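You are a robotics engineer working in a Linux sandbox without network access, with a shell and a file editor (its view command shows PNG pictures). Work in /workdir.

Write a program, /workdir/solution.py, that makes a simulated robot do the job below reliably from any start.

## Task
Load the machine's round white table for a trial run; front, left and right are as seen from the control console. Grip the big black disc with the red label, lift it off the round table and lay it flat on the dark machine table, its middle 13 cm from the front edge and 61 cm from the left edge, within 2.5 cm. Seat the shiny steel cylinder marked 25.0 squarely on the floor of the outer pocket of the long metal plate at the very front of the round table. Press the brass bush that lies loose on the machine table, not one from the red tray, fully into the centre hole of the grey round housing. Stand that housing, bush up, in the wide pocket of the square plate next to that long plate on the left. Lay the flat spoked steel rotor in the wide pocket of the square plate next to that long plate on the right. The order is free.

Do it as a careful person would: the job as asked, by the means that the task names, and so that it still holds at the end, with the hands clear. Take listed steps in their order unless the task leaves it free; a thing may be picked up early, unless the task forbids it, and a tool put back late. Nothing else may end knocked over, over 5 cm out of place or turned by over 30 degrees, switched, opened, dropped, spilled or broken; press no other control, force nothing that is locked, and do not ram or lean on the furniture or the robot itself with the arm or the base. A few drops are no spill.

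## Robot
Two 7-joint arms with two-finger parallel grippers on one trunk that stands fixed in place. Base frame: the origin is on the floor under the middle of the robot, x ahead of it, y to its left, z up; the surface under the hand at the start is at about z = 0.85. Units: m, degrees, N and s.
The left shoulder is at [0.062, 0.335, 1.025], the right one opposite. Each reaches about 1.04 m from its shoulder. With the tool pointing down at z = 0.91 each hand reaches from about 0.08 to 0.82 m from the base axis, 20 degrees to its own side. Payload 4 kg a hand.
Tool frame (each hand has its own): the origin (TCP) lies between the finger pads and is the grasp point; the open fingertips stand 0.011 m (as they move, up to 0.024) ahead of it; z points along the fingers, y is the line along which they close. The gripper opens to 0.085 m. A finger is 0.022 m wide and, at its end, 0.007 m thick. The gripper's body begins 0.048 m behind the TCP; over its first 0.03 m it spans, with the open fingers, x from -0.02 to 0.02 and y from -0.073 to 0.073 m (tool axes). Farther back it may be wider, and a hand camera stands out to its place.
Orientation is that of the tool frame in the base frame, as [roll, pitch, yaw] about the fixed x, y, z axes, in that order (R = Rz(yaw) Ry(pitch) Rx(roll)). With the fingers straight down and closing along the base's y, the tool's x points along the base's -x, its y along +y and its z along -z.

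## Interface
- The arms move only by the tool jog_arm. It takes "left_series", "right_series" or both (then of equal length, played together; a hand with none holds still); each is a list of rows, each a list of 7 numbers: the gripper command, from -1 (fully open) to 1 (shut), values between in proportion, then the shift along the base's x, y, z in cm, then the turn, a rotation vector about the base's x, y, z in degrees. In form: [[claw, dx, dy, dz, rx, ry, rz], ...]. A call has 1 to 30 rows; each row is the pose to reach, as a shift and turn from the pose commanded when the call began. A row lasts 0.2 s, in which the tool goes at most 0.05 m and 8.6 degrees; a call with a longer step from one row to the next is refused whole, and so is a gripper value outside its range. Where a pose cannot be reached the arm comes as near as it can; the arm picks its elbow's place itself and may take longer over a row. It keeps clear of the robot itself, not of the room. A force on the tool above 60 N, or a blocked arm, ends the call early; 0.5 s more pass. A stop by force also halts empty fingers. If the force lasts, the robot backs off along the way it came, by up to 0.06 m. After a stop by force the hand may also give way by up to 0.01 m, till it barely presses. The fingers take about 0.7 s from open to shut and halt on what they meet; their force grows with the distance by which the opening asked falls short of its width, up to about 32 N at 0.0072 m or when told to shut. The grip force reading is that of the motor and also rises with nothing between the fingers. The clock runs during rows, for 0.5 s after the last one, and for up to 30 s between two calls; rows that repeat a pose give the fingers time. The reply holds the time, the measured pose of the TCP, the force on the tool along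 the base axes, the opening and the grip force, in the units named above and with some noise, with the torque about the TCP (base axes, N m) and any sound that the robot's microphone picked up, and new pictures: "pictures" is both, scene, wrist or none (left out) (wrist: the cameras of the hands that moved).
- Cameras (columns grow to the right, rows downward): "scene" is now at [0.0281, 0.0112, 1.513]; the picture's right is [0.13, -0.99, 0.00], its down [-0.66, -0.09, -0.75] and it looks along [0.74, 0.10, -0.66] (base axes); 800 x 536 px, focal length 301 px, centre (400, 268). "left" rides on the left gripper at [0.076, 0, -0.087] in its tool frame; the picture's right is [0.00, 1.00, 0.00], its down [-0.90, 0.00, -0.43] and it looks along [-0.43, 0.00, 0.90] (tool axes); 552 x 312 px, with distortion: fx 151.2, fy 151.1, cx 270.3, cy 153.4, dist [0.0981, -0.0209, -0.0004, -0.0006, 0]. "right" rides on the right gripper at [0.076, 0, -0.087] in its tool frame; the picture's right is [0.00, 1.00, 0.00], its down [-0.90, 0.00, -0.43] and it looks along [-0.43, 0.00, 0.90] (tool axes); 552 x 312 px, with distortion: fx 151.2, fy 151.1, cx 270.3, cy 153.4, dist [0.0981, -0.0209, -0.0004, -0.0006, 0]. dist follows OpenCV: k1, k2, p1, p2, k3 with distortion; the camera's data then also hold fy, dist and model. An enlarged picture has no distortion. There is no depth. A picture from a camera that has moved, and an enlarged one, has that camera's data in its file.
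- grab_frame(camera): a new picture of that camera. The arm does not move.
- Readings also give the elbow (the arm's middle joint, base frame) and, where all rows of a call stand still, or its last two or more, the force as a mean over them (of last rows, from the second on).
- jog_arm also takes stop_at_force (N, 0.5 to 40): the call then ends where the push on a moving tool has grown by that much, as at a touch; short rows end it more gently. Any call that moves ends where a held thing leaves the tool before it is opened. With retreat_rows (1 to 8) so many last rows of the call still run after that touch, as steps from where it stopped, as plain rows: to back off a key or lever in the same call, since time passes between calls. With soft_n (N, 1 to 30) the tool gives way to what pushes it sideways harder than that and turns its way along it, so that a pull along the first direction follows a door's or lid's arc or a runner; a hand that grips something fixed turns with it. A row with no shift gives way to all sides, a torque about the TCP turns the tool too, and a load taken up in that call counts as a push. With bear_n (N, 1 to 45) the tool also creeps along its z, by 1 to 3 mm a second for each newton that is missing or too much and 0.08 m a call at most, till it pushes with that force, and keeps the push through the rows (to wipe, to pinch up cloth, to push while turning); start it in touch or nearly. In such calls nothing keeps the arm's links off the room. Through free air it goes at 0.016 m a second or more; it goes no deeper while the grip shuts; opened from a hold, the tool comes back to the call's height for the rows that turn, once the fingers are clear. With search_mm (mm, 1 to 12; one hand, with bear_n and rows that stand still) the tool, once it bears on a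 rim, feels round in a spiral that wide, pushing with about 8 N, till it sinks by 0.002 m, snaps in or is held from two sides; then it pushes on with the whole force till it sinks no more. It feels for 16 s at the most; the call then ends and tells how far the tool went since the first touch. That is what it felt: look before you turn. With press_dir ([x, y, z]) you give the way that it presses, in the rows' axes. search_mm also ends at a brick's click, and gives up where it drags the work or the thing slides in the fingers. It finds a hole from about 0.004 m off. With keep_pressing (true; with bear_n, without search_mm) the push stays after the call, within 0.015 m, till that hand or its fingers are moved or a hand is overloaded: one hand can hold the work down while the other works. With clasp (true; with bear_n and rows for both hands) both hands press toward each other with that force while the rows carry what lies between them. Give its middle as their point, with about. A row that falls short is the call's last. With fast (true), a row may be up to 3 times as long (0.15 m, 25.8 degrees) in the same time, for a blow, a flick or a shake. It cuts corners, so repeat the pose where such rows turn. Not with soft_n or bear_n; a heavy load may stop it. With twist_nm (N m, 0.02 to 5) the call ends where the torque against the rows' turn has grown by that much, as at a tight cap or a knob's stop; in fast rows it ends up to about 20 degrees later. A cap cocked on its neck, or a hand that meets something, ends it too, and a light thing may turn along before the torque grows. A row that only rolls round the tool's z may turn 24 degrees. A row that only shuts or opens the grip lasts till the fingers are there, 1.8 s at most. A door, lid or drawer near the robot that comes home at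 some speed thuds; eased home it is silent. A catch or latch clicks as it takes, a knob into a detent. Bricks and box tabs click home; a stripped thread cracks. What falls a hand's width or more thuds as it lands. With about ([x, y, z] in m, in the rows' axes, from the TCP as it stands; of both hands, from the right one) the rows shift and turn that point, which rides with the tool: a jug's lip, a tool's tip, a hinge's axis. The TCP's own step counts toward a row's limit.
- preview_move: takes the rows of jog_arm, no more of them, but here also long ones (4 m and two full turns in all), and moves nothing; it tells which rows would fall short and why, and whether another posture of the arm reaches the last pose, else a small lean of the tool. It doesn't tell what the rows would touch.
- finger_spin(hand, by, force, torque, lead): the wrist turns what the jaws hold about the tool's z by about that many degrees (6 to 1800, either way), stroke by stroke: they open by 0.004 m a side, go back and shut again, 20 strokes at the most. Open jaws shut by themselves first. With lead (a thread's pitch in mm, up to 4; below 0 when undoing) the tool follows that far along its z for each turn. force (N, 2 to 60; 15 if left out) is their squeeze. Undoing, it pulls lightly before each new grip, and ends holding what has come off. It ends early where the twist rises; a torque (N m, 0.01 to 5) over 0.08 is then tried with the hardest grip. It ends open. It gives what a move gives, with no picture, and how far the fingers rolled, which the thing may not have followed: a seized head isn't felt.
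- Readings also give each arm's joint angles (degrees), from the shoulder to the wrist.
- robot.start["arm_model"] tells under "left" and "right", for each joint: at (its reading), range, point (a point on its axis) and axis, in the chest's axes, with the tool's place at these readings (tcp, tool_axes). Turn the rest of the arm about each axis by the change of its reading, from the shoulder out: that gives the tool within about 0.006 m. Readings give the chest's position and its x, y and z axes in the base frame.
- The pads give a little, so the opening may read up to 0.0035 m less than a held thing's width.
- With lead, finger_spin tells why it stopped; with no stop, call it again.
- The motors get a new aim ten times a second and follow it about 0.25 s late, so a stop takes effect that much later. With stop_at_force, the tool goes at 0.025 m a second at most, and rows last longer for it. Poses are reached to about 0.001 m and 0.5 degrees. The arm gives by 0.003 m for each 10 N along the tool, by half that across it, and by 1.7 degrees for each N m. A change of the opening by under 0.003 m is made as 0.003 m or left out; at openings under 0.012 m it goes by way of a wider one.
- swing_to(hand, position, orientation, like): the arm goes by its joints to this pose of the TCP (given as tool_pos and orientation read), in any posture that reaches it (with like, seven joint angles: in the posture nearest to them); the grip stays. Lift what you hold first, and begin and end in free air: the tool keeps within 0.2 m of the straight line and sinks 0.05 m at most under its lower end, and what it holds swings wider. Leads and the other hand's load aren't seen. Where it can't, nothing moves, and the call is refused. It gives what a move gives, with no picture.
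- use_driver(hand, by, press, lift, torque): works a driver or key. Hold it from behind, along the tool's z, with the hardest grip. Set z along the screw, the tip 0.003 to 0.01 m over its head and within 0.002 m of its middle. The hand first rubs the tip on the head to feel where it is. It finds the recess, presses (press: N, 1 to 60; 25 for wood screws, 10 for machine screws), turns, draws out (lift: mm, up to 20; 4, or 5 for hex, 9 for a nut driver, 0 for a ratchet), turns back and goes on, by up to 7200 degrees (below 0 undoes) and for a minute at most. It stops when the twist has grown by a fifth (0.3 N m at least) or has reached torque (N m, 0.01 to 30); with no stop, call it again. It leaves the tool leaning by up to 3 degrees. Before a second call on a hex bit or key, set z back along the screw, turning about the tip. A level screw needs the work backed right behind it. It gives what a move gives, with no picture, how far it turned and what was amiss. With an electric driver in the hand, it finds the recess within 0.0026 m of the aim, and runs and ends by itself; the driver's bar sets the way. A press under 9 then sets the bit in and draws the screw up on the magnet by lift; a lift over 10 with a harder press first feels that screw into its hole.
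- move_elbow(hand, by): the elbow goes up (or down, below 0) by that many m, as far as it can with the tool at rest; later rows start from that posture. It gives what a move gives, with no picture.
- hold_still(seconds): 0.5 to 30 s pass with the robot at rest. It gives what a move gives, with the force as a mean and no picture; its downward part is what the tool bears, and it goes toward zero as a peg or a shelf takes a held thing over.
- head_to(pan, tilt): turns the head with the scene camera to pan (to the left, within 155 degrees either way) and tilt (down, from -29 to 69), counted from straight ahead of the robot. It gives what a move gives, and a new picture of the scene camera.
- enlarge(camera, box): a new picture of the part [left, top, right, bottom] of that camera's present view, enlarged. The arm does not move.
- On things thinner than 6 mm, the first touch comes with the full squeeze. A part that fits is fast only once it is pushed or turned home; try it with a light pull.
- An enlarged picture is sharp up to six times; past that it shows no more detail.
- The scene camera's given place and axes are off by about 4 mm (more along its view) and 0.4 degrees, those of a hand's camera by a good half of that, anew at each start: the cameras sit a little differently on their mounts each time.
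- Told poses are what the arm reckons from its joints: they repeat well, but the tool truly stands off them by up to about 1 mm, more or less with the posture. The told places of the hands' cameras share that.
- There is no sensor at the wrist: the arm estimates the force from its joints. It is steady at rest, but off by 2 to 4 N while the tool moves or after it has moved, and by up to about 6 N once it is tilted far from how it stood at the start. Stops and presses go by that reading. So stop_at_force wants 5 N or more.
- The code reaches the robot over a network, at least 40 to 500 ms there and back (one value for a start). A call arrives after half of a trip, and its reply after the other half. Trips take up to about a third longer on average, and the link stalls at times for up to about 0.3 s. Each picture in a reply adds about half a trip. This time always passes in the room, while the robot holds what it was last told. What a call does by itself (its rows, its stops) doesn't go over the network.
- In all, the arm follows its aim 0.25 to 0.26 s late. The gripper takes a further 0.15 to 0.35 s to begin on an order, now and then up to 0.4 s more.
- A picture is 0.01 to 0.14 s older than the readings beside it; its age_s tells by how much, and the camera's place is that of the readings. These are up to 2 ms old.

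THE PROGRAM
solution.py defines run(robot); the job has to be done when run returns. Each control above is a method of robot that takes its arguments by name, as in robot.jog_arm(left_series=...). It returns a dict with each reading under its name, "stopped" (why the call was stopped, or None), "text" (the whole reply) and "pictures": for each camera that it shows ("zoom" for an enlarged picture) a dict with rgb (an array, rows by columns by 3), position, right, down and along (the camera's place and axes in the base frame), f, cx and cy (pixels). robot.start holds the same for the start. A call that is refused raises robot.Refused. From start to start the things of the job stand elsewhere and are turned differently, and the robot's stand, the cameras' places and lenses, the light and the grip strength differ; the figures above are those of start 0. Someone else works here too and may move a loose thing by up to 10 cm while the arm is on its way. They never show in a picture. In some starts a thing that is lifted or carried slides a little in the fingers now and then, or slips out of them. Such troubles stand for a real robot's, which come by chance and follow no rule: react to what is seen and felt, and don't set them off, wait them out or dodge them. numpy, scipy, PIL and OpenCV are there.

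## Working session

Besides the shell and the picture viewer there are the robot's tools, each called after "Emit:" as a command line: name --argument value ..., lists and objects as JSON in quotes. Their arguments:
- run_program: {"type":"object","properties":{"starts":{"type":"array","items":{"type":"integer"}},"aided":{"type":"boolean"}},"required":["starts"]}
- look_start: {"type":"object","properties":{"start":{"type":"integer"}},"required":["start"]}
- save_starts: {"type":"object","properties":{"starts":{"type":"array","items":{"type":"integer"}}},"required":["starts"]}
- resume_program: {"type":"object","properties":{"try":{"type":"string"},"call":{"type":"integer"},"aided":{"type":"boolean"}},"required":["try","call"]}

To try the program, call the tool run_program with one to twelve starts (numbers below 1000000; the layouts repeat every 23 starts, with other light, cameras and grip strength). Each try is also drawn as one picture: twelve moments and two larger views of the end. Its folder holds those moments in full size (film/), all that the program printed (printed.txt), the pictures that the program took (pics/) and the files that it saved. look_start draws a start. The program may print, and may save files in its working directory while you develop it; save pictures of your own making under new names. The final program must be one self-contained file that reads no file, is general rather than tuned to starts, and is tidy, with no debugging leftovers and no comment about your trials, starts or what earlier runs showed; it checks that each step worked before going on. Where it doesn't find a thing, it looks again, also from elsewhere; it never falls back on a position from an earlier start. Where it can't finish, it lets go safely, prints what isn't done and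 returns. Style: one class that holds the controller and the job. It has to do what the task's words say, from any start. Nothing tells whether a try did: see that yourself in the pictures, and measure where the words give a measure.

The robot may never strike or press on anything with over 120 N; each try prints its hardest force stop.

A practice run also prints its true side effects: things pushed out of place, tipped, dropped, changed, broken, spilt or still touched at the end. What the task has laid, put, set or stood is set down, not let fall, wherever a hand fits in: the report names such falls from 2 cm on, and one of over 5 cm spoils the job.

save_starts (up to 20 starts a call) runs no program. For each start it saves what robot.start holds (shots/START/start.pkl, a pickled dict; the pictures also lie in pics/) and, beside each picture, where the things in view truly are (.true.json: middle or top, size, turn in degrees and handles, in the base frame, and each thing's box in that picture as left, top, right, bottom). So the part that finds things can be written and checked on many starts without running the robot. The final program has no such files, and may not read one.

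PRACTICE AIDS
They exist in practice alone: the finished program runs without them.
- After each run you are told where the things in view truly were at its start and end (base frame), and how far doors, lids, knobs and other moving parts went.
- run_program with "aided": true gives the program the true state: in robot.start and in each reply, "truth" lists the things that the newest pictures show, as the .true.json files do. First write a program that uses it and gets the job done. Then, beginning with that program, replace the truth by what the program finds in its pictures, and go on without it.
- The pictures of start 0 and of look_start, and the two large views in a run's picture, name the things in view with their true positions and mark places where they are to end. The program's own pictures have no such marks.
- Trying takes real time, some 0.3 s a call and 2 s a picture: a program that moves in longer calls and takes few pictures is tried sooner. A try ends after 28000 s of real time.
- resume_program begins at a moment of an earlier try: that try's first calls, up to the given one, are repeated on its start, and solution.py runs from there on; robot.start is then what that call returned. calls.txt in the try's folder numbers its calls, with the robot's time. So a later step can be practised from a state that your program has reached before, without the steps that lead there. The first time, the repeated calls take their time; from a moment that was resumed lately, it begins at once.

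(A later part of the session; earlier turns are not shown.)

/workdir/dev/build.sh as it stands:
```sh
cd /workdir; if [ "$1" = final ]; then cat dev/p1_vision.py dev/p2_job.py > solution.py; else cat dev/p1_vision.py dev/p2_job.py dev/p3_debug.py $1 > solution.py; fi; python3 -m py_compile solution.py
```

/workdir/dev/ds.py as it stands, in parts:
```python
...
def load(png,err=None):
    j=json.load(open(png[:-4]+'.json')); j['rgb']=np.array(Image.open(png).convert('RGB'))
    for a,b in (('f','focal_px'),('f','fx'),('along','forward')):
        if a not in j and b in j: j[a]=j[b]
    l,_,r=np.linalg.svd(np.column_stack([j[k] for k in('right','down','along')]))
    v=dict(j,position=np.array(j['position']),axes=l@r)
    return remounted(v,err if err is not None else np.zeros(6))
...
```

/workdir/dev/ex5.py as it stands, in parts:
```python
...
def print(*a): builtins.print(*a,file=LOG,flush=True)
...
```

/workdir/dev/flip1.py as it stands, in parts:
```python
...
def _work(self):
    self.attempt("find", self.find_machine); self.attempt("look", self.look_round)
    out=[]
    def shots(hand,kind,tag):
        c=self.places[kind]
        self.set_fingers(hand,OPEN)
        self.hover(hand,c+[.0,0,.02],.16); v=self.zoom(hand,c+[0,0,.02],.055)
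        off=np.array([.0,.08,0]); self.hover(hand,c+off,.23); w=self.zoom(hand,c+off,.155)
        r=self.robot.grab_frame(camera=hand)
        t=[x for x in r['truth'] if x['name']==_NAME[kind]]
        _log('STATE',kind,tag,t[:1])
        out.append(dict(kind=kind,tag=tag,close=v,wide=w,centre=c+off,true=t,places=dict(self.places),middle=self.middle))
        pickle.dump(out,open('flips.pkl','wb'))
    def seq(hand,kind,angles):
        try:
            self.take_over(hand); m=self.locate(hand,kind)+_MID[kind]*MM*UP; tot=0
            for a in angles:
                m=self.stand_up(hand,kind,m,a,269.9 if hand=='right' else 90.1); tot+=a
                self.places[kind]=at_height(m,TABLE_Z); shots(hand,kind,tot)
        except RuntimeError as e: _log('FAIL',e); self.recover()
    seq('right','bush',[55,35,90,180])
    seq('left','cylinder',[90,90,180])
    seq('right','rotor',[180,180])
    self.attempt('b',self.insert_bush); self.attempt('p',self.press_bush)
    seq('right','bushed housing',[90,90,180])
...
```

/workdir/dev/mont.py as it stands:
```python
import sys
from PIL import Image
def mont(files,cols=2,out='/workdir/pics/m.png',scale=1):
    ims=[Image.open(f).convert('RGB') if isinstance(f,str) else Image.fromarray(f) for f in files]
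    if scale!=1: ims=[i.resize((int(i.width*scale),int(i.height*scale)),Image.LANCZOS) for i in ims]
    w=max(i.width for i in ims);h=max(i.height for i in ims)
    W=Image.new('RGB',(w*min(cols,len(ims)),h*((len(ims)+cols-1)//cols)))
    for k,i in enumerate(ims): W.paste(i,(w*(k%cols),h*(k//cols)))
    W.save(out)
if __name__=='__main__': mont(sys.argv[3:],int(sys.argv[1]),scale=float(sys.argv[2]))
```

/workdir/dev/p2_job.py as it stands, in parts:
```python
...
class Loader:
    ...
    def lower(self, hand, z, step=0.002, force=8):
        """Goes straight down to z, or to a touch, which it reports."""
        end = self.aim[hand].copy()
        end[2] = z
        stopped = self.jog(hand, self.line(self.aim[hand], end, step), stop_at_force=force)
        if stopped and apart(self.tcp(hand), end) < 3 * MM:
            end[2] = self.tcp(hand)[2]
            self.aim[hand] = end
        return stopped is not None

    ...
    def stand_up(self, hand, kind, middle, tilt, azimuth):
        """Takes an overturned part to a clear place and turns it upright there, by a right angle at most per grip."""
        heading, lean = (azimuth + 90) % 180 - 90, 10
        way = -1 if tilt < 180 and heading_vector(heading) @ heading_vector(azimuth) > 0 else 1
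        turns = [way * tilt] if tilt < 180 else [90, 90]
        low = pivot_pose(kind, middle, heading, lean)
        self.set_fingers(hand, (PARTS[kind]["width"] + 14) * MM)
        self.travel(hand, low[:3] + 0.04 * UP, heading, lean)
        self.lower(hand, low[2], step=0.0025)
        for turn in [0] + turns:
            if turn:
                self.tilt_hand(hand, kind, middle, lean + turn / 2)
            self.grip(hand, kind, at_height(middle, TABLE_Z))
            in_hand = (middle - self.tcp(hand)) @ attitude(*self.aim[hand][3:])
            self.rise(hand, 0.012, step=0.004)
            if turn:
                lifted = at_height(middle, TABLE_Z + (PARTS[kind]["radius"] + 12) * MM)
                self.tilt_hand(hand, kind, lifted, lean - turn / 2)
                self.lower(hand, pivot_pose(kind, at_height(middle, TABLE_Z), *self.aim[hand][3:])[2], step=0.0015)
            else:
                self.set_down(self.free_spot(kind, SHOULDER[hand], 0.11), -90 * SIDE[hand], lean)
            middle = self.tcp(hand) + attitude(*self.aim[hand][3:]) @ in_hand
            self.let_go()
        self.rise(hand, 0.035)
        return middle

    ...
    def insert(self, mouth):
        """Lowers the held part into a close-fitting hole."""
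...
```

Emit:
run_program --starts '[0]' --aided true

```text
start 0: the program ran to its end; ended at 860 s after 342 calls; force stops 0; side effects: none; picture: runs/015_start0/film.png
truly, at the start (base frame, m): disc middle [0.78, -0.135, 0.967], turned -90.0 degrees; machine table front top [0.398, -0.14, 0.85], turned -90.0 degrees; setting master middle [0.413, -0.113, 0.862], turned -38.0 degrees; first housing nest top [0.732, -0.1, 0.93], turned 180.0 degrees; tall housing middle [0.388, -0.225, 0.865], turned -74.0 degrees; sixth wide nest top [0.76, 0.038, 0.929], turned 150.0 degrees; rotor middle [0.4, -0.525, 0.856], turned -21.0 degrees; first wide nest top [0.76, -0.239, 0.929], turned -150.0 degrees; brass bush middle [0.45, -0.24, 0.856], turned -90.0 degrees; index button middle [0.606, -0.3, 0.911], slid to -0.0 (shut 0.0, open 0.005); ram button middle [0.606, -0.355, 0.911], slid to -0.0 (shut 0.0, open 0.005); gauge button middle [0.606, -0.41, 0.911], slid to -0.0 (shut 0.0, open 0.005); cycle button middle [0.606, -0.465, 0.911], slid to -0.0 (shut 0.0, open 0.005); reset button middle [0.606, -0.52, 0.911], slid to -0.0 (shut 0.0, open 0.005)
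truly, at the end (base frame, m): disc middle [0.78, -0.135, 0.967], turned -90.0 degrees; machine table front top [0.398, -0.14, 0.85], turned -90.0 degrees; setting master middle [0.383, 0.339, 0.862], turned -37.0 degrees; first housing nest top [0.732, -0.1, 0.93], turned 180.0 degrees; tall housing middle [0.401, -0.308, 0.865], turned -68.0 degrees; sixth wide nest top [0.76, 0.038, 0.929], turned 150.0 degrees; rotor middle [0.401, -0.48, 0.856], turned -11.0 degrees; first wide nest top [0.76, -0.239, 0.929], turned -150.0 degrees; brass bush middle [0.401, -0.308, 0.873], turned 53.0 degrees; index button middle [0.606, -0.3, 0.911], slid to -0.0 (shut 0.0, open 0.005); ram button middle [0.606, -0.355, 0.911], slid to -0.0 (shut 0.0, open 0.005); gauge button middle [0.606, -0.41, 0.911], slid to -0.0 (shut 0.0, open 0.005); cycle button middle [0.606, -0.465, 0.911], slid to -0.0 (shut 0.0, open 0.005); housing middle [0.585, 0.584, 0.867], turned -6.0 degrees; housing middle [0.585, 0.645, 0.867], turned -43.0 degrees; reset button middle [0.606, -0.52, 0.911], slid to -0.0 (shut 0.0, open 0.005)
truly, parts that move: index button slides from 0 (shut) to 5 (open) mm: -0 at the start, -0 to -0 on the way, -0 at the end; ram button slides from 0 (shut) to 5 (open) mm: -0 at the start, -0 to -0 on the way, -0 at the end; gauge button slides from 0 (shut) to 5 (open) mm: -0 at the start, -0 to -0 on the way, -0 at the end; cycle button slides from 0 (shut) to 5 (open) mm: -0 at the start, -0 to -0 on the way, -0 at the end; reset button slides from 0 (shut) to 5 (open) mm: -0 at the start, -0 to -0 on the way, -0 at the end; emergency stop slides from 0 (shut) to 8 (open) mm: 0 at the start, 0 to 0 on the way, 0 at the end; lamp switch turns from 0 (shut) to 90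 (open) degrees: 90 at the start, 90 to 90 on the way, 90 at the end; top tool cabinet drawer slides from 0 (shut) to 395 (open) mm: 0 at the start, 0 to 0 on the way, 0 at the end
While trying to b: the bush slipped out of the fingers.
```

```bash
cd /workdir && grep "STATE\|FAIL\|!!" runs/015_start0/log.txt | cut -c1-330 | sed "s/'name.*'centre/centre/" | head -20; grep -n "> stand_up" runs/015_start0/log.txt | head -5 | cut -c1-100
```

```text
STATE bush 55 [{centre': [0.4, -0.363, 0.858], 'size': [0.021, 0.021, 0.013], 'yaw': -111.0, 'tilt': 49, 'foot_top_z': [0.844, 0.872]}]
STATE bush 90 [{centre': [0.401, -0.362, 0.86], 'size': [0.021, 0.021, 0.013], 'yaw': 180.0, 'tilt': 90, 'foot_top_z': [0.847, 0.873]}]
STATE bush 180 []
    !! tilt_hand RuntimeError('the bush slipped out of the fingers')
  !! stand_up RuntimeError('the bush slipped out of the fingers')
FAIL the bush slipped out of the fingers
    !! tilt_hand RuntimeError('the cylinder slipped out of the fingers')
  !! stand_up RuntimeError('the cylinder slipped out of the fingers')
FAIL the cylinder slipped out of the fingers
STATE rotor 180 [{centre': [0.4, -0.487, 0.856], 'size': [0.054, 0.054, 0.012], 'yaw': 11.0, 'tilt': 180, 'foot_top_z': [0.85, 0.862]}]
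STATE rotor 360 [{centre': [0.401, -0.48, 0.856], 'size': [0.054, 0.054, 0.012], 'yaw': -11.0, 'tilt': 0, 'foot_top_z': [0.85, 0.862]}]
    !! pick RuntimeError('the bush slipped out of the fingers')
  !! insert_bush RuntimeError('the bush slipped out of the fingers')
STATE bushed housing 90 [{centre': [0.406, -0.316, 0.872], 'size': [0.048, 0.048, 0.03], 'yaw': -1.0, 'tilt': 90, 'foot_top_z': [0.841, 0.904]}]
STATE bushed housing 180 [{centre': [0.402, -0.331, 0.865], 'size': [0.048, 0.048, 0.03], 'yaw': 67.0, 'tilt': 180, 'foot_top_z': [0.85, 0.88]}]
STATE bushed housing 360 [{centre': [0.401, -0.308, 0.865], 'size': [0.048, 0.048, 0.03], 'yaw': -68.0, 'tilt': 0, 'foot_top_z': [0.85, 0.88]}]
132:> stand_up right bush [451.5 -239.5 859.8]
178:> stand_up right bush [400.8 -359.8 859.8]
223:> stand_up right bush [400.8 -358.4 859.6]
264:> stand_up right bush [400.2 -360.0 860.8]
316:> stand_up left cylinder [412.7 -113.5 862.5]
```

```bash
cd /workdir/dev && cat > /tmp/a.py <<'E'
import sys,pickle; sys.path.insert(0,'/workdir/dev')
from mont import mont
D=pickle.load(open('/workdir/runs/015_start0/flips.pkl','rb'))
print(D[0]['true'])
mont([d['close']['rgb'][:,110:440].copy() for d in D],4,scale=0.8)
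E
python3 /tmp/a.py
```

```text
[{'name': 'brass bush', 'centre': [0.4, -0.363, 0.858], 'size': [0.021, 0.021, 0.013], 'yaw': -111.0, 'tilt': 49, 'foot_top_z': [0.844, 0.872]}]
```

View /workdir/pics/m.png

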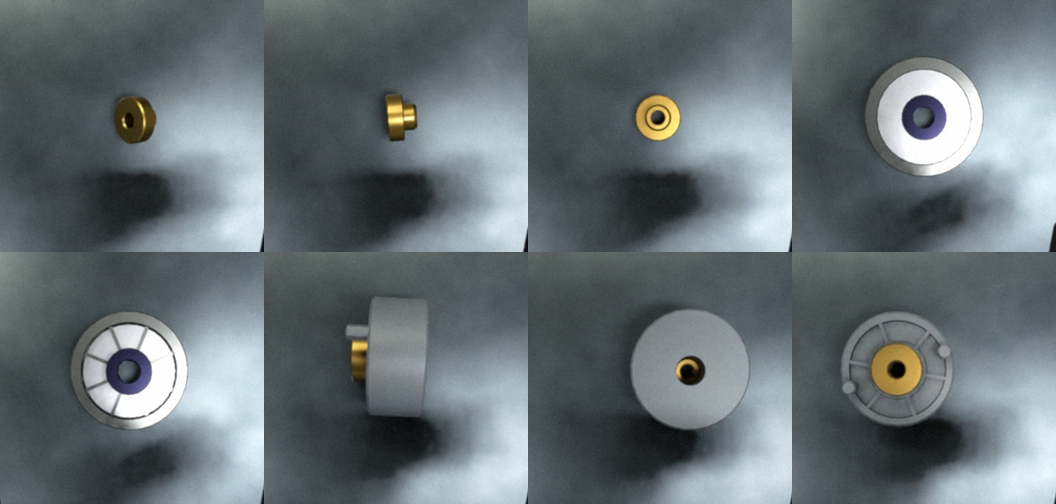

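```bash
cd /workdir && sed -n '264,350p' runs/015_start0/log.txt | grep "#\|TRUE\|!!" | sed 's/^ *//; s/jog_a //; s/stop_at_force/saf/' | cut -c1-190; grep -n -B8 "!! pick" runs/015_start0/log.txt | grep "#\|TRUE\|!!" | sed 's/^[0-9]*- *//; s/jog_a //; s/stop_at_force/saf/' | cut -c1-190
```

```text
#112 r 274.9 [355.0 -286.2 973.8] (179.8,-17.7,8.4) F (1.3,0.3,-0.1) w 35.2 J (18,-8,8,132,3,39,-3)  
#113 r 279.3 [400.0 -362.5 919.5] (-179.9,-9.8,89.9) F (1.6,-0.3,0.1) w 35.2 J (5,16,24,116,-20,54,120)  
#114 r 283.5 [400.5 -361.8 879.2] (-179.9,-9.8,89.9) F (1.5,0.3,0.5) w 35.2 J (5,21,24,119,-24,48,126) {'saf': 8} 
#115 r 285.5 [400.5 -361.9 879.2] (180,-9.8,89.9) F (1.6,0.2,1.1) w 20.5 J (5,21,24,119,-24,47,126)  
TRUE brass bush [0.4, -0.36, 0.857] 180 [0.85, 0.863]
#116 r 287.2 [400.4 -362.3 891.2] (180,-9.8,89.9) F (0.9,0.5,-0.7) w 20.5 J (5,19,25,118,-23,50,124)  
TRUE brass bush [0.4, -0.36, 0.869] 180 [0.862, 0.875]
#117 r 289.1 [400.9 -360.7 912.5] (-179.9,-9.8,89.9) F (0.6,-0.3,-0.4) w 20.5 J (6,17,25,117,-21,53,121)  
TRUE brass bush [0.401, -0.358, 0.89] 180 [0.883, 0.896]
#118 r 291.1 [400.9 -360.6 890.8] (-179.9,-9.8,89.9) F (1.9,0.6,-0.5) w 20.5 J (5,19,24,118,-23,49,124) {'saf': 10} 
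TRUE brass bush [0.401, -0.358, 0.868] 180 [0.862, 0.875]
#119 r 294.3 [401.3 -361.1 879.2] (-179.9,-9.8,89.9) F (1.1,0.9,2.8) w 20.5 J (4,21,23,119,-24,47,125) {'saf': 10} stopped in row 12 (right hand): the force on the tool changed by as much as
TRUE brass bush [0.401, -0.359, 0.857] 180 [0.85, 0.863]
#120 r 296.1 [401.4 -361.1 879.2] (-179.9,-9.8,89.9) F (1.4,0.9,2.3) w 29.7 J (4,21,23,119,-24,47,125)  
TRUE brass bush [0.401, -0.359, 0.856] 180 [0.85, 0.863]
#121 r 302.1 [401.4 -374.2 872.5] (-179.9,-54.6,90.1) F (2.6,0.8,1.4) w 29.7 J (-33,45,12,106,-44,82,163)  
#122 r 303.8 [401.4 -374.1 872.7] (-180,-54.6,90.1) F (3,0.8,2) w 20.5 J (-33,45,12,106,-44,82,163)  
TRUE brass bush [0.401, -0.359, 0.857] 180 [0.85, 0.863]
#123 r 305.6 [401.5 -374.4 884.4] (-180,-54.6,90.1) F (2.7,-0.2,0.6) w 20.5 J (-33,43,12,106,-44,83,162)  
TRUE brass bush [0.401, -0.359, 0.868] 180 [0.862, 0.875]
#124 r 310.5 [401.4 -351.3 890.2] (-180,19.3,90.2) F (1,1.2,-0.2) w 0.0 J (38,22,33,120,11,44,75)  stopped in row 21 (right hand): the held thing left the tool; the commanded pose is now the
TRUE brass bush [0.405, -0.387, 0.858] 47 [0.844, 0.872]
#125 r 312.5 [401.2 -351.4 890.1] (-179.9,19.3,90.3) F (0.4,1.5,-0.5) w 29.9 J (38,22,33,120,11,44,75)  
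TRUE brass bush [0.416, -0.39, 0.858] 47 [0.844, 0.872]
#126 r 314.3 [401.6 -351.3 925.3] (-180,19.3,90.3) F (-0.1,0.5,-0.5) w 29.9 J (40,18,33,117,12,51,75)  
TRUE brass bush [0.413, -0.391, 0.858] 47 [0.843, 0.873]
!! tilt_hand RuntimeError('the bush slipped out of the fingers')
!! stand_up RuntimeError('the bush slipped out of the fingers')
#127 r 319.4 [319.9 -600.0 1119.8] (179.9,-9.9,0) F (1,0.4,0.7) w 29.9 J (7,4,66,92,-12,81,60)  
#128 l 324.2 [379.7 -75.2 927.8] (179.9,-18,-51.6) F (0.5,0.3,0.9) w 85.1 J (37,25,-20,103,16,36,-14)  
#129 enlarge left
#130 l 326.7 [379.7 -74.9 928.0] (179.9,-18,-51.6) F (0.5,0.4,0.8) w 62.5 J (37,25,-20,103,16,36,-14)  
#131 l 329.5 [413.2 -111.8 920.5] (179.9,-9.9,-90) F (0.7,-0.4,1.8) w 62.5 J (29,40,-34,80,18,58,27)  
#132 l 330.5 [413.3 -111.8 918.4] (-180,-9.9,-90) F (-0.2,-1.1,0.6) w 62.5 J (29,40,-34,80,18,57,27) {'saf': 10} 
#133 l 334.7 [412.8 -112.2 877.5] (179.9,-9.9,-90) F (0.4,1,1.8) w 62.5 J (29,43,-32,84,20,52,26) {'saf': 8} 
#134 l 337.0 [412.9 -112.3 877.7] (179.9,-9.9,-90) F (0.6,1.3,1.8) w 47.5 J (29,43,-32,84,20,52,26)  
#135 l 338.8 [413.2 -111.4 890.1] (179.9,-9.9,-90) F (-1.1,0,-1.6) w 47.5 J (29,42,-33,83,19,53,26)  
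TRUE setting master [0.413, -0.112, 0.875] 0 [0.862, 0.887]
#136 l 345.5 [400.8 340.1 910.3] (179.9,-9.9,-90) F (0.1,-1.1,-2) w 47.5 J (-45,22,-45,116,7,49,88)  
TRUE setting master [0.401, 0.339, 0.895] 0 [0.882, 0.908]
#137 l 347.5 [400.8 340.1 889.3] (179.9,-9.9,-90) F (-0.7,0.5,-1.6) w 47.5 J (-43,25,-43,118,9,45,86) {'saf': 10} 
TRUE setting master [0.401, 0.339, 0.874] 0 [0.861, 0.887]
#138 l 350.8 [401.3 339.8 877.9] (179.9,-9.9,-90) F (-1,-1.6,-2) w 47.5 J (-42,26,-42,118,10,43,85) {'saf': 10} stopped in row 12 (left hand): the force on the tool changed by as much as was
TRUE setting master [0.401, 0.339, 0.863] 0 [0.85, 0.875]
#139 l 352.6 [401.3 339.8 877.9] (179.9,-9.9,-90) F (-0.8,-1.7,0.5) w 57.2 J (-42,26,-42,118,10,43,85)  
TRUE setting master [0.401, 0.339, 0.862] 0 [0.85, 0.875]
#140 l 358.6 [401.4 351.6 872.8] (-179.9,-54.9,-90.3) F (-0.9,0.9,0.7) w 57.2 J (-72,60,-54,107,-4,58,118)  
#141 l 360.9 [401.4 351.5 872.9] (-179.9,-55,-90.3) F (-1,0.8,1.1) w 47.5 J (-72,60,-54,107,-4,58,118)  
#142 l 362.6 [401.4 351.2 884.5] (-179.9,-54.9,-90.3) F (0.5,-1.4,-2.8) w 47.5 J (-72,58,-55,107,-5,59,117)  
TRUE setting master [0.401, 0.339, 0.874] 0 [0.862, 0.887]
#143 l 364.7 [402.3 348.4 900.1] (179.8,-42.2,-89.9) F (0.5,-0.1,0.5) w 0.0 J (-69,46,-56,110,-4,55,111)  stopped in row 5 (left hand): the held thing left the tool; the commanded pose is no
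TRUE setting master [0.383, 0.339, 0.862] 0 [0.85, 0.875]
#144 l 366.9 [402.4 348.4 900.2] (179.9,-42.2,-89.9) F (0.9,-0.1,0.7) w 57.6 J (-69,46,-56,110,-4,55,111)  
#145 l 368.7 [402.6 348.6 935.0] (179.9,-42.2,-89.9) F (-0.7,-0.1,1) w 57.6 J (-71,43,-58,108,-6,60,110)  
!! tilt_hand RuntimeError('the cylinder slipped out of the fingers')
TRUE brass bush [0.414, -0.391, 0.858] 47 [0.843, 0.873]
#222 r 566.9 [414.5 -393.4 891.6] (179.7,0,-50.1) F (0.7,0.4,0.6) w 0.0 J (23,23,44,117,-20,49,-18)  stopped in row 5 (right hand): the held thing left the tool; the commanded pose is now th
TRUE brass bush [0.407, -0.391, 0.857] 0 [0.85, 0.863]
#223 r 568.7 [414.6 -393.5 891.7] (179.7,0,-50.1) F (0.6,0.4,0.3) w 29.9 J (23,23,44,117,-20,49,-18)  
TRUE brass bush [0.407, -0.391, 0.856] 0 [0.85, 0.863]
#224 r 570.5 [415.0 -393.6 926.9] (179.8,0,-50) F (1.3,-0.4,-1.3) w 29.9 J (25,19,46,114,-16,54,-22)  
538:    !! pick RuntimeError('the bush slipped out of the fingers')
```

```bash
cd /workdir/dev && sed -i 's/0.11), -90 \* SIDE\[hand\], lean)/0.11), 90 * SIDE[hand], lean)/' p2_job.py && sed -i "s/269.9 if hand=='right' else 90.1/269.9 if hand=='left' else 90.1/; s/\[55,35,90,180\]/[48,42,90,180]/" flip1.py && sh build.sh dev/flip1.py
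```

```text
(no output)
```

Emit:
run_program --starts '[2,3,5]' --aided true

```text
start 2: the program ran to its end; ended at 1032 s after 388 calls; force stops 0; side effects: none; picture: runs/016_start2/film.png
truly, at the start (base frame, m): disc middle [0.73, -0.135, 0.967], turned -90.0 degrees; machine table front top [0.348, -0.14, 0.85], turned -90.0 degrees; setting master middle [0.456, -0.153, 0.862], turned -38.0 degrees; first housing nest top [0.682, -0.1, 0.93], turned 180.0 degrees; tall housing middle [0.365, -0.161, 0.865], turned -49.0 degrees; sixth wide nest top [0.71, 0.038, 0.929], turned 150.0 degrees; rotor middle [0.441, -0.475, 0.856], turned -138.0 degrees; first wide nest top [0.71, -0.239, 0.929], turned -150.0 degrees; brass bush middle [0.4, -0.24, 0.856], turned -90.0 degrees; index button middle [0.556, -0.3, 0.911], slid to -0.0 (shut 0.0, open 0.005); ram button middle [0.556, -0.355, 0.911], slid to -0.0 (shut 0.0, open 0.005); gauge button middle [0.556, -0.41, 0.911], slid to -0.0 (shut 0.0, open 0.005); housing middle [0.816, 0.132, 0.943], turned -52.0 degrees
truly, at the end (base frame, m): disc middle [0.73, -0.135, 0.967], turned -90.0 degrees; machine table front top [0.348, -0.14, 0.85], turned -90.0 degrees; setting master middle [0.352, 0.34, 0.862], turned -37.0 degrees; first housing nest top [0.682, -0.1, 0.93], turned 180.0 degrees; tall housing middle [0.35, -0.325, 0.865], turned -68.0 degrees; sixth wide nest top [0.71, 0.038, 0.929], turned 150.0 degrees; rotor middle [0.351, -0.463, 0.856], turned -148.0 degrees; first wide nest top [0.71, -0.239, 0.929], turned -150.0 degrees; brass bush middle [0.35, -0.325, 0.873], turned -101.0 degrees; index button middle [0.556, -0.3, 0.911], slid to -0.0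 (shut 0.0, open 0.005); ram button middle [0.556, -0.355, 0.911], slid to -0.0 (shut 0.0, open 0.005); gauge button middle [0.556, -0.41, 0.911], slid to -0.0 (shut 0.0, open 0.005); cycle button middle [0.556, -0.465, 0.911], slid to -0.0 (shut 0.0, open 0.005); housing middle [0.535, 0.584, 0.867], turned -6.0 degrees; housing middle [0.535, 0.645, 0.867], turned -43.0 degrees; brass bush middle [0.518, 0.499, 0.86], turned -90.0 degrees
truly, parts that move: index button slides from 0 (shut) to 5 (open) mm: -0 at the start, -0 to -0 on the way, -0 at the end; ram button slides from 0 (shut) to 5 (open) mm: -0 at the start, -0 to -0 on the way, -0 at the end; gauge button slides from 0 (shut) to 5 (open) mm: -0 at the start, -0 to -0 on the way, -0 at the end; emergency stop slides from 0 (shut) to 8 (open) mm: 0 at the start, 0 to 0 on the way, 0 at the end; lamp switch turns from 0 (shut) to 90 (open) degrees: 90 at the start, 90 to 90 on the way, 90 at the end; reset button slides from 0 (shut) to 5 (open) mm: -0 at the start, -0 to -0 on the way, -0 at the end; cycle button slides from 0 (shut) to 5 (open) mm: -0 at the start, -0 to -0 on the way, -0 at the end; near box flap turns from 0 (shut) to 175 (open) degrees: 158.1 at the start, 158.1 to 158.1 on the way, 158.1 at the end

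start 3: the program ran to its end; ended at 1251 s after 541 calls; force stops 0; side effects: tall housing/cap tipped; picture: runs/016_start3/film.png
truly, at the start (base frame, m): disc middle [0.78, -0.135, 0.967], turned -90.0 degrees; machine table front top [0.398, -0.14, 0.85], turned -90.0 degrees; setting master middle [0.36, -0.088, 0.862], turned -55.0 degrees; first housing nest top [0.732, -0.1, 0.93], turned 180.0 degrees; tall housing middle [0.349, -0.18, 0.865], turned 65.0 degrees; sixth wide nest top [0.76, 0.038, 0.929], turned 150.0 degrees; rotor middle [0.506, -0.405, 0.856], turned 162.0 degrees; first wide nest top [0.76, -0.239, 0.929], turned -150.0 degrees; brass bush middle [0.45, -0.24, 0.856], turned -90.0 degrees; index button middle [0.606, -0.3, 0.911], slid to -0.0 (shut 0.0, open 0.005); ram button middle [0.606, -0.355, 0.911], slid to -0.0 (shut 0.0, open 0.005); gauge button middle [0.606, -0.41, 0.911], slid to -0.0 (shut 0.0, open 0.005); cycle button middle [0.606, -0.465, 0.911], slid to -0.0 (shut 0.0, open 0.005); reset button middle [0.606, -0.52, 0.911], slid to -0.0 (shut 0.0, open 0.005)
truly, at the end (base frame, m): disc middle [0.78, -0.135, 0.967], turned -90.0 degrees; machine table front top [0.398, -0.14, 0.85], turned -90.0 degrees; setting master middle [0.398, 0.339, 0.862], turned -53.0 degrees; first housing nest top [0.732, -0.1, 0.93], turned 180.0 degrees; tall housing middle [0.349, -0.18, 0.865], turned 65.0 degrees; sixth wide nest top [0.76, 0.038, 0.929], turned 150.0 degrees; rotor middle [0.507, -0.406, 0.856], turned 162.0 degrees; first wide nest top [0.76, -0.239, 0.929], turned -150.0 degrees; index button middle [0.606, -0.3, 0.911], slid to -0.0 (shut 0.0, open 0.005); ram button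 middle [0.606, -0.355, 0.911], slid to -0.0 (shut 0.0, open 0.005); housing middle [0.866, 0.132, 0.943], turned -52.0 degrees; round table middle [1.0, -0.1, 0.919], turned to -0.0 degrees (shut 0.0, open 360.0); gauge button middle [0.606, -0.41, 0.911], slid to -0.0 (shut 0.0, open 0.005); housing middle [0.585, 0.584, 0.867], turned -6.0 degrees; housing middle [0.585, 0.645, 0.867], turned -43.0 degrees; brass bush middle [0.568, 0.499, 0.86], turned -90.0 degrees
truly, parts that move: index button slides from 0 (shut) to 5 (open) mm: -0 at the start, -0 to -0 on the way, -0 at the end; ram button slides from 0 (shut) to 5 (open) mm: -0 at the start, -0 to -0 on the way, -0 at the end; gauge button slides from 0 (shut) to 5 (open) mm: -0 at the start, -0 to -0 on the way, -0 at the end; cycle button slides from 0 (shut) to 5 (open) mm: -0 at the start, -0 to -0 on the way, -0 at the end; reset button slides from 0 (shut) to 5 (open) mm: -0 at the start, -0 to -0 on the way, -0 at the end; emergency stop slides from 0 (shut) to 8 (open) mm: 0 at the start, 0 to 0 on the way, 0 at the end; lamp switch turns from 0 (shut) to 90 (open) degrees: 90 at the start, 90 to 90 on the way, 90 at the end; top tool cabinet drawer slides from 0 (shut) to 395 (open) mm: 0 at the start, 0 to 0 on the way, 0 at the end
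While trying to b: the bush slipped out of the fingers.
While trying to b: something is in the way of the right hand.
While trying to b: something is in the way of the right hand.
While trying to b: something is in the way of the right hand.
While trying to b: something is in the way of the right hand.
While trying to b: something is in the way of the right hand.
While trying to b: something is in the way of the right hand.
While trying to b: something is in the way of the right hand.
Not done: b.
While trying to p: the bushed housing is not to be found.
While trying to p: the bushed housing is not to be found.
While trying to p: the bushed housing is not to be found.
While trying to p: the bushed housing is not to be found.
While trying to p: the bushed housing is not to be found.
While trying to p: the bushed housing is not to be found.
While trying to p: the bushed housing is not to be found.
While trying to p: the bushed housing is not to be found.
Not done: p.

start 5: the program ran to its end; ended at 1018 s after 387 calls; force stops 0; side effects: none; picture: runs/016_start5/film.png
truly, at the start (base frame, m): disc middle [0.68, -0.135, 0.967], turned -90.0 degrees; machine table front top [0.298, -0.14, 0.85], turned -90.0 degrees; setting master middle [0.309, 0.011, 0.862], turned 145.0 degrees; first housing nest top [0.632, -0.1, 0.93], turned 180.0 degrees; tall housing middle [0.254, -0.166, 0.865], turned -133.0 degrees; sixth wide nest top [0.66, 0.039, 0.929], turned 150.0 degrees; rotor middle [0.204, -0.553, 0.856], turned 143.0 degrees; first wide nest top [0.66, -0.238, 0.929], turned -150.0 degrees; housing middle [0.766, 0.132, 0.943], turned -52.0 degrees; brass bush middle [0.35, -0.24, 0.856], turned -90.0 degrees; index button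 middle [0.506, -0.3, 0.911], slid to -0.0 (shut 0.0, open 0.005); ram button middle [0.506, -0.355, 0.911], slid to -0.0 (shut 0.0, open 0.005); gauge button middle [0.506, -0.41, 0.911], slid to -0.0 (shut 0.0, open 0.005); brass bush middle [0.468, 0.431, 0.86], turned -90.0 degrees; brass bush middle [0.508, 0.431, 0.86], turned -90.0 degrees; cycle button middle [0.506, -0.465, 0.911], slid to -0.0 (shut 0.0, open 0.005)
truly, at the end (base frame, m): disc middle [0.68, -0.135, 0.967], turned -90.0 degrees; machine table front top [0.298, -0.14, 0.85], turned -90.0 degrees; setting master middle [0.301, 0.342, 0.862], turned 142.0 degrees; first housing nest top [0.632, -0.1, 0.93], turned 180.0 degrees; tall housing middle [0.299, -0.325, 0.865], turned -112.0 degrees; sixth wide nest top [0.66, 0.039, 0.929], turned 150.0 degrees; rotor middle [0.3, -0.465, 0.856], turned 144.0 degrees; first wide nest top [0.66, -0.238, 0.929], turned -150.0 degrees; brass bush middle [0.299, -0.325, 0.873], turned -24.0 degrees; index button middle [0.506, -0.3, 0.911], slid to -0.0 (shut 0.0, open 0.005); ram button middle [0.506, -0.355, 0.911], slid to -0.0 (shut 0.0, open 0.005); gauge button middle [0.506, -0.41, 0.911], slid to -0.0 (shut 0.0, open 0.005); housing middle [0.485, 0.584, 0.867], turned -6.0 degrees; housing middle [0.485, 0.645, 0.867], turned -43.0 degrees; brass bush middle [0.468, 0.499, 0.86], turned -90.0 degrees; housing middle [0.485, 0.706, 0.867], turned -80.0 degrees
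truly, parts that move: index button slides from 0 (shut) to 5 (open) mm: -0 at the start, -0 to -0 on the way, -0 at the end; ram button slides from 0 (shut) to 5 (open) mm: -0 at the start, -0 to -0 on the way, -0 at the end; gauge button slides from 0 (shut) to 5 (open) mm: -0 at the start, -0 to -0 on the way, -0 at the end; cycle button slides from 0 (shut) to 5 (open) mm: -0 at the start, -0 to -0 on the way, -0 at the end; emergency stop slides from 0 (shut) to 8 (open) mm: 0 at the start, 0 to 0 on the way, 0 at the end; lamp switch turns from 0 (shut) to 90 (open) degrees: 90 at the start, 90 to 90 on the way, 90 at the end; reset button slides from 0 (shut) to 5 (open) mm: -0 at the start, -0 to -0 on the way, -0 at the end; near box flap turns from 0 (shut) to 175 (open) degrees: 158.1 at the start, 158.1 to 158.1 on the way, 158.1 at the end
```

```bash
cd /workdir && for s in 2 3 5; do echo == $s; grep "STATE\|FAIL" runs/016_start$s/log.txt | sed "s/\[{'name.*'tilt'//; s/, 'foot.*//; s/STATE //" | tr '\n' '|'; done; echo; grep -B3 -A4 "left the tool" runs/016_start3/log.txt | grep "#\|TRUE\|--" | sed 's/^ *//; s/jog_a //; s/stop_at_force/saf/' | cut -c1-150; grep "TRUE brass" runs/016_start3/log.txt | tail -2; grep -m1 -B8 "in the way" runs/016_start3/log.txt | sed 's/^ *//' | cut -c1-200
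```

```text
== 2
bush 48 : 49|bush 90 : 90|bush 180 : 180|bush 360 : 0|cylinder 90 : 90|cylinder 180 : 180|cylinder 360 : 0|rotor 180 : 180|rotor 360 : 0|bushed housing 90 : 90|bushed housing 180 : 180|bushed housing 360 : 0|== 3
bush 48 : 49|bush 90 : 90|bush 180 : 180|FAIL the fingers missed the bush|cylinder 90 : 90|cylinder 180 : 180|cylinder 360 : 0|FAIL the fingers missed the rotor|FAIL the bushed housing is not to be found|== 5
bush 48 : 49|bush 90 : 90|bush 180 : 180|bush 360 : 0|cylinder 90 : 90|cylinder 180 : 180|cylinder 360 : 0|rotor 180 : 180|rotor 360 : 0|bushed housing 90 : 90|bushed housing 180 : 180|bushed housing 360 : 0|
       TRUE brass bush [0.354, -0.183, 0.882] 90 [0.869, 0.895]
     TRUE brass bush [0.354, -0.184, 0.883] 90 [0.87, 0.896]
= inspect right bush [347.9 -181.1 850.0] -> [356.0 -188.8 850.0]
= locate right bush -> [356.0 -188.8 850.0]
> plan_grasp bush [356.0 -188.8 850.0] [348.6 -180.9 850.0]
= plan_grasp bush [356.0 -188.8 850.0] [348.6 -180.9 850.0] -> (right,0,-50,-99)
#237 jog_a r 608.4 [307.8 -202.0 925.3] (179.8,-17.9,27.5) F (0,1.5,1) w 35.7 J (-3,-5,-27,140,-7,27,8)  
#238 jog_a r 612.7 [356.4 -188.9 925.3] (179.8,-0.1,-49.8) F (-0.9,1.2,1.7) w 35.7 J (0,15,-31,117,10,51,-86)  
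#239 jog_a r 614.9 [356.4 -188.2 902.6] (179.8,-0.1,-49.7) F (-0.8,1.3,3.8) w 35.7 J (1,17,-30,119,12,47,-88) {'stop_at_force': 10} stopped in row 6 (right hand): the force on the tool changed by as m
TRUE brass bush [0.354, -0.184, 0.882] 90 [0.869, 0.895]
!! pick RuntimeError('something is in the way of the right hand')
```

```bash
cd /workdir && f() { grep "#\|TRUE\|--" | grep -v enlarge | sed 's/^ *//; s/jog_a //; s/stop_at_force/saf/; s/J (.*) //' | cut -c1-140; }; grep -B14 "!! grip" runs/016_start3/log.txt | f;  grep -m1 -B50 "slipped" runs/016_start3/log.txt | f
```

```text
#108 r 279.1 [356.3 -408.0 974.1] (-179.9,-18.1,-15.2) F (-0.1,-0.6,1.4) w 84.7  
#110 grab_frame right
#111 r 282.2 [356.2 -408.1 974.0] (-179.8,-18.1,-15.2) F (-0.2,-0.6,1.3) w 35.7  
#112 r 286.4 [399.7 -497.6 919.5] (179.9,-10.1,-90.1) F (-0.3,-1,0.8) w 35.7  
#113 r 290.7 [399.8 -498.1 879.9] (179.9,-10.1,-90) F (0.7,0.1,2.7) w 35.7 {'saf': 8} 
#114 r 292.5 [400.2 -497.4 881.6] (179.9,-10,-90) F (0,0.9,5) w 16.0  
TRUE brass bush [0.399, -0.5, 0.858] 173 [0.849, 0.866]
#115 r 294.7 [400.2 -497.4 881.7] (179.9,-10.1,-90) F (0,0.1,0.1) w 35.7  
TRUE brass bush [0.398, -0.5, 0.856] 180 [0.85, 0.863]
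--
#200 r 529.2 [449.0 -389.8 916.5] (-179.9,-17.9,-8.8) F (0,1.8,2.3) w 68.0  
#201 r 533.8 [504.9 -404.0 963.9] (-179.9,-9.9,-89.7) F (-0.6,1.1,1.4) w 68.0  
#202 r 536.9 [505.3 -404.0 911.7] (-179.9,-9.9,-89.6) F (-0.8,0.4,3) w 68.0 {'saf': 10} 
#203 r 541.0 [504.9 -403.8 881.4] (-179.8,-9.8,-89.6) F (-1.3,0.5,2.8) w 68.0 {'saf': 8} stopped in row 16 (right hand): the force on the to
#204 r 543.2 [506.8 -403.7 884.6] (180,-10.1,-89.9) F (-0.2,2.5,8.9) w 20.1  
TRUE rotor [0.507, -0.406, 0.856] 0 [0.85, 0.862]
#205 r 545.9 [506.7 -403.9 884.9] (180,-10.1,-90) F (-1.7,0.9,1.3) w 68.0  
#210 r 554.7 [505.3 -404.1 951.2] (180,-10.1,-90) F (0.5,0.9,0.3) w 84.0  
#211 r 560.4 [308.3 -201.7 926.3] (-180,-18.1,27) F (0.5,0.6,0.6) w 84.0  
#214 r 565.0 [359.6 -480.2 916.5] (-180,-17.8,-26.4) F (0.7,3.5,3.1) w 84.0  
#216 r 567.6 [359.7 -480.0 916.7] (-180,-17.9,-26.4) F (0.6,3.4,3.2) w 35.3  
#217 r 570.9 [398.0 -500.2 916.1] (-179.9,-0.2,19.9) F (-1.6,1,1) w 35.3  
#218 r 572.5 [398.5 -500.5 897.2] (-179.9,-0.2,19.9) F (-0.1,1.7,3.3) w 35.3 {'saf': 10} 
#220 r 575.5 [398.5 -500.7 878.3] (-179.9,-0.2,19.9) F (-1,2.1,2.1) w 35.3 {'saf': 8} 
#221 r 577.5 [398.6 -500.8 878.7] (180,-0.2,19.9) F (-0.6,2,2.8) w 20.9  
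TRUE brass bush [0.399, -0.501, 0.857] 180 [0.85, 0.863]
#222 r 579.3 [398.3 -500.4 891.4] (-179.9,-0.2,19.9) F (1,1.2,-0.6) w 20.9  
TRUE brass bush [0.398, -0.501, 0.869] 180 [0.862, 0.876]
#223 r 584.8 [347.9 -181.1 921.6] (180,-0.1,51.1) F (-0.3,-1.1,2.3) w 16.7  
TRUE brass bush [0.349, -0.182, 0.897] 170 [0.888, 0.906]
#224 r 586.6 [347.9 -181.2 921.7] (180,-0.1,51.1) F (-0.2,-1.1,2.6) w 29.6  
TRUE brass bush [0.354, -0.184, 0.883] 90 [0.87, 0.896]
#225 r 588.5 [348.4 -181.0 957.1] (180,-0.1,51.1) F (-1.1,0.9,1) w 29.6  
```

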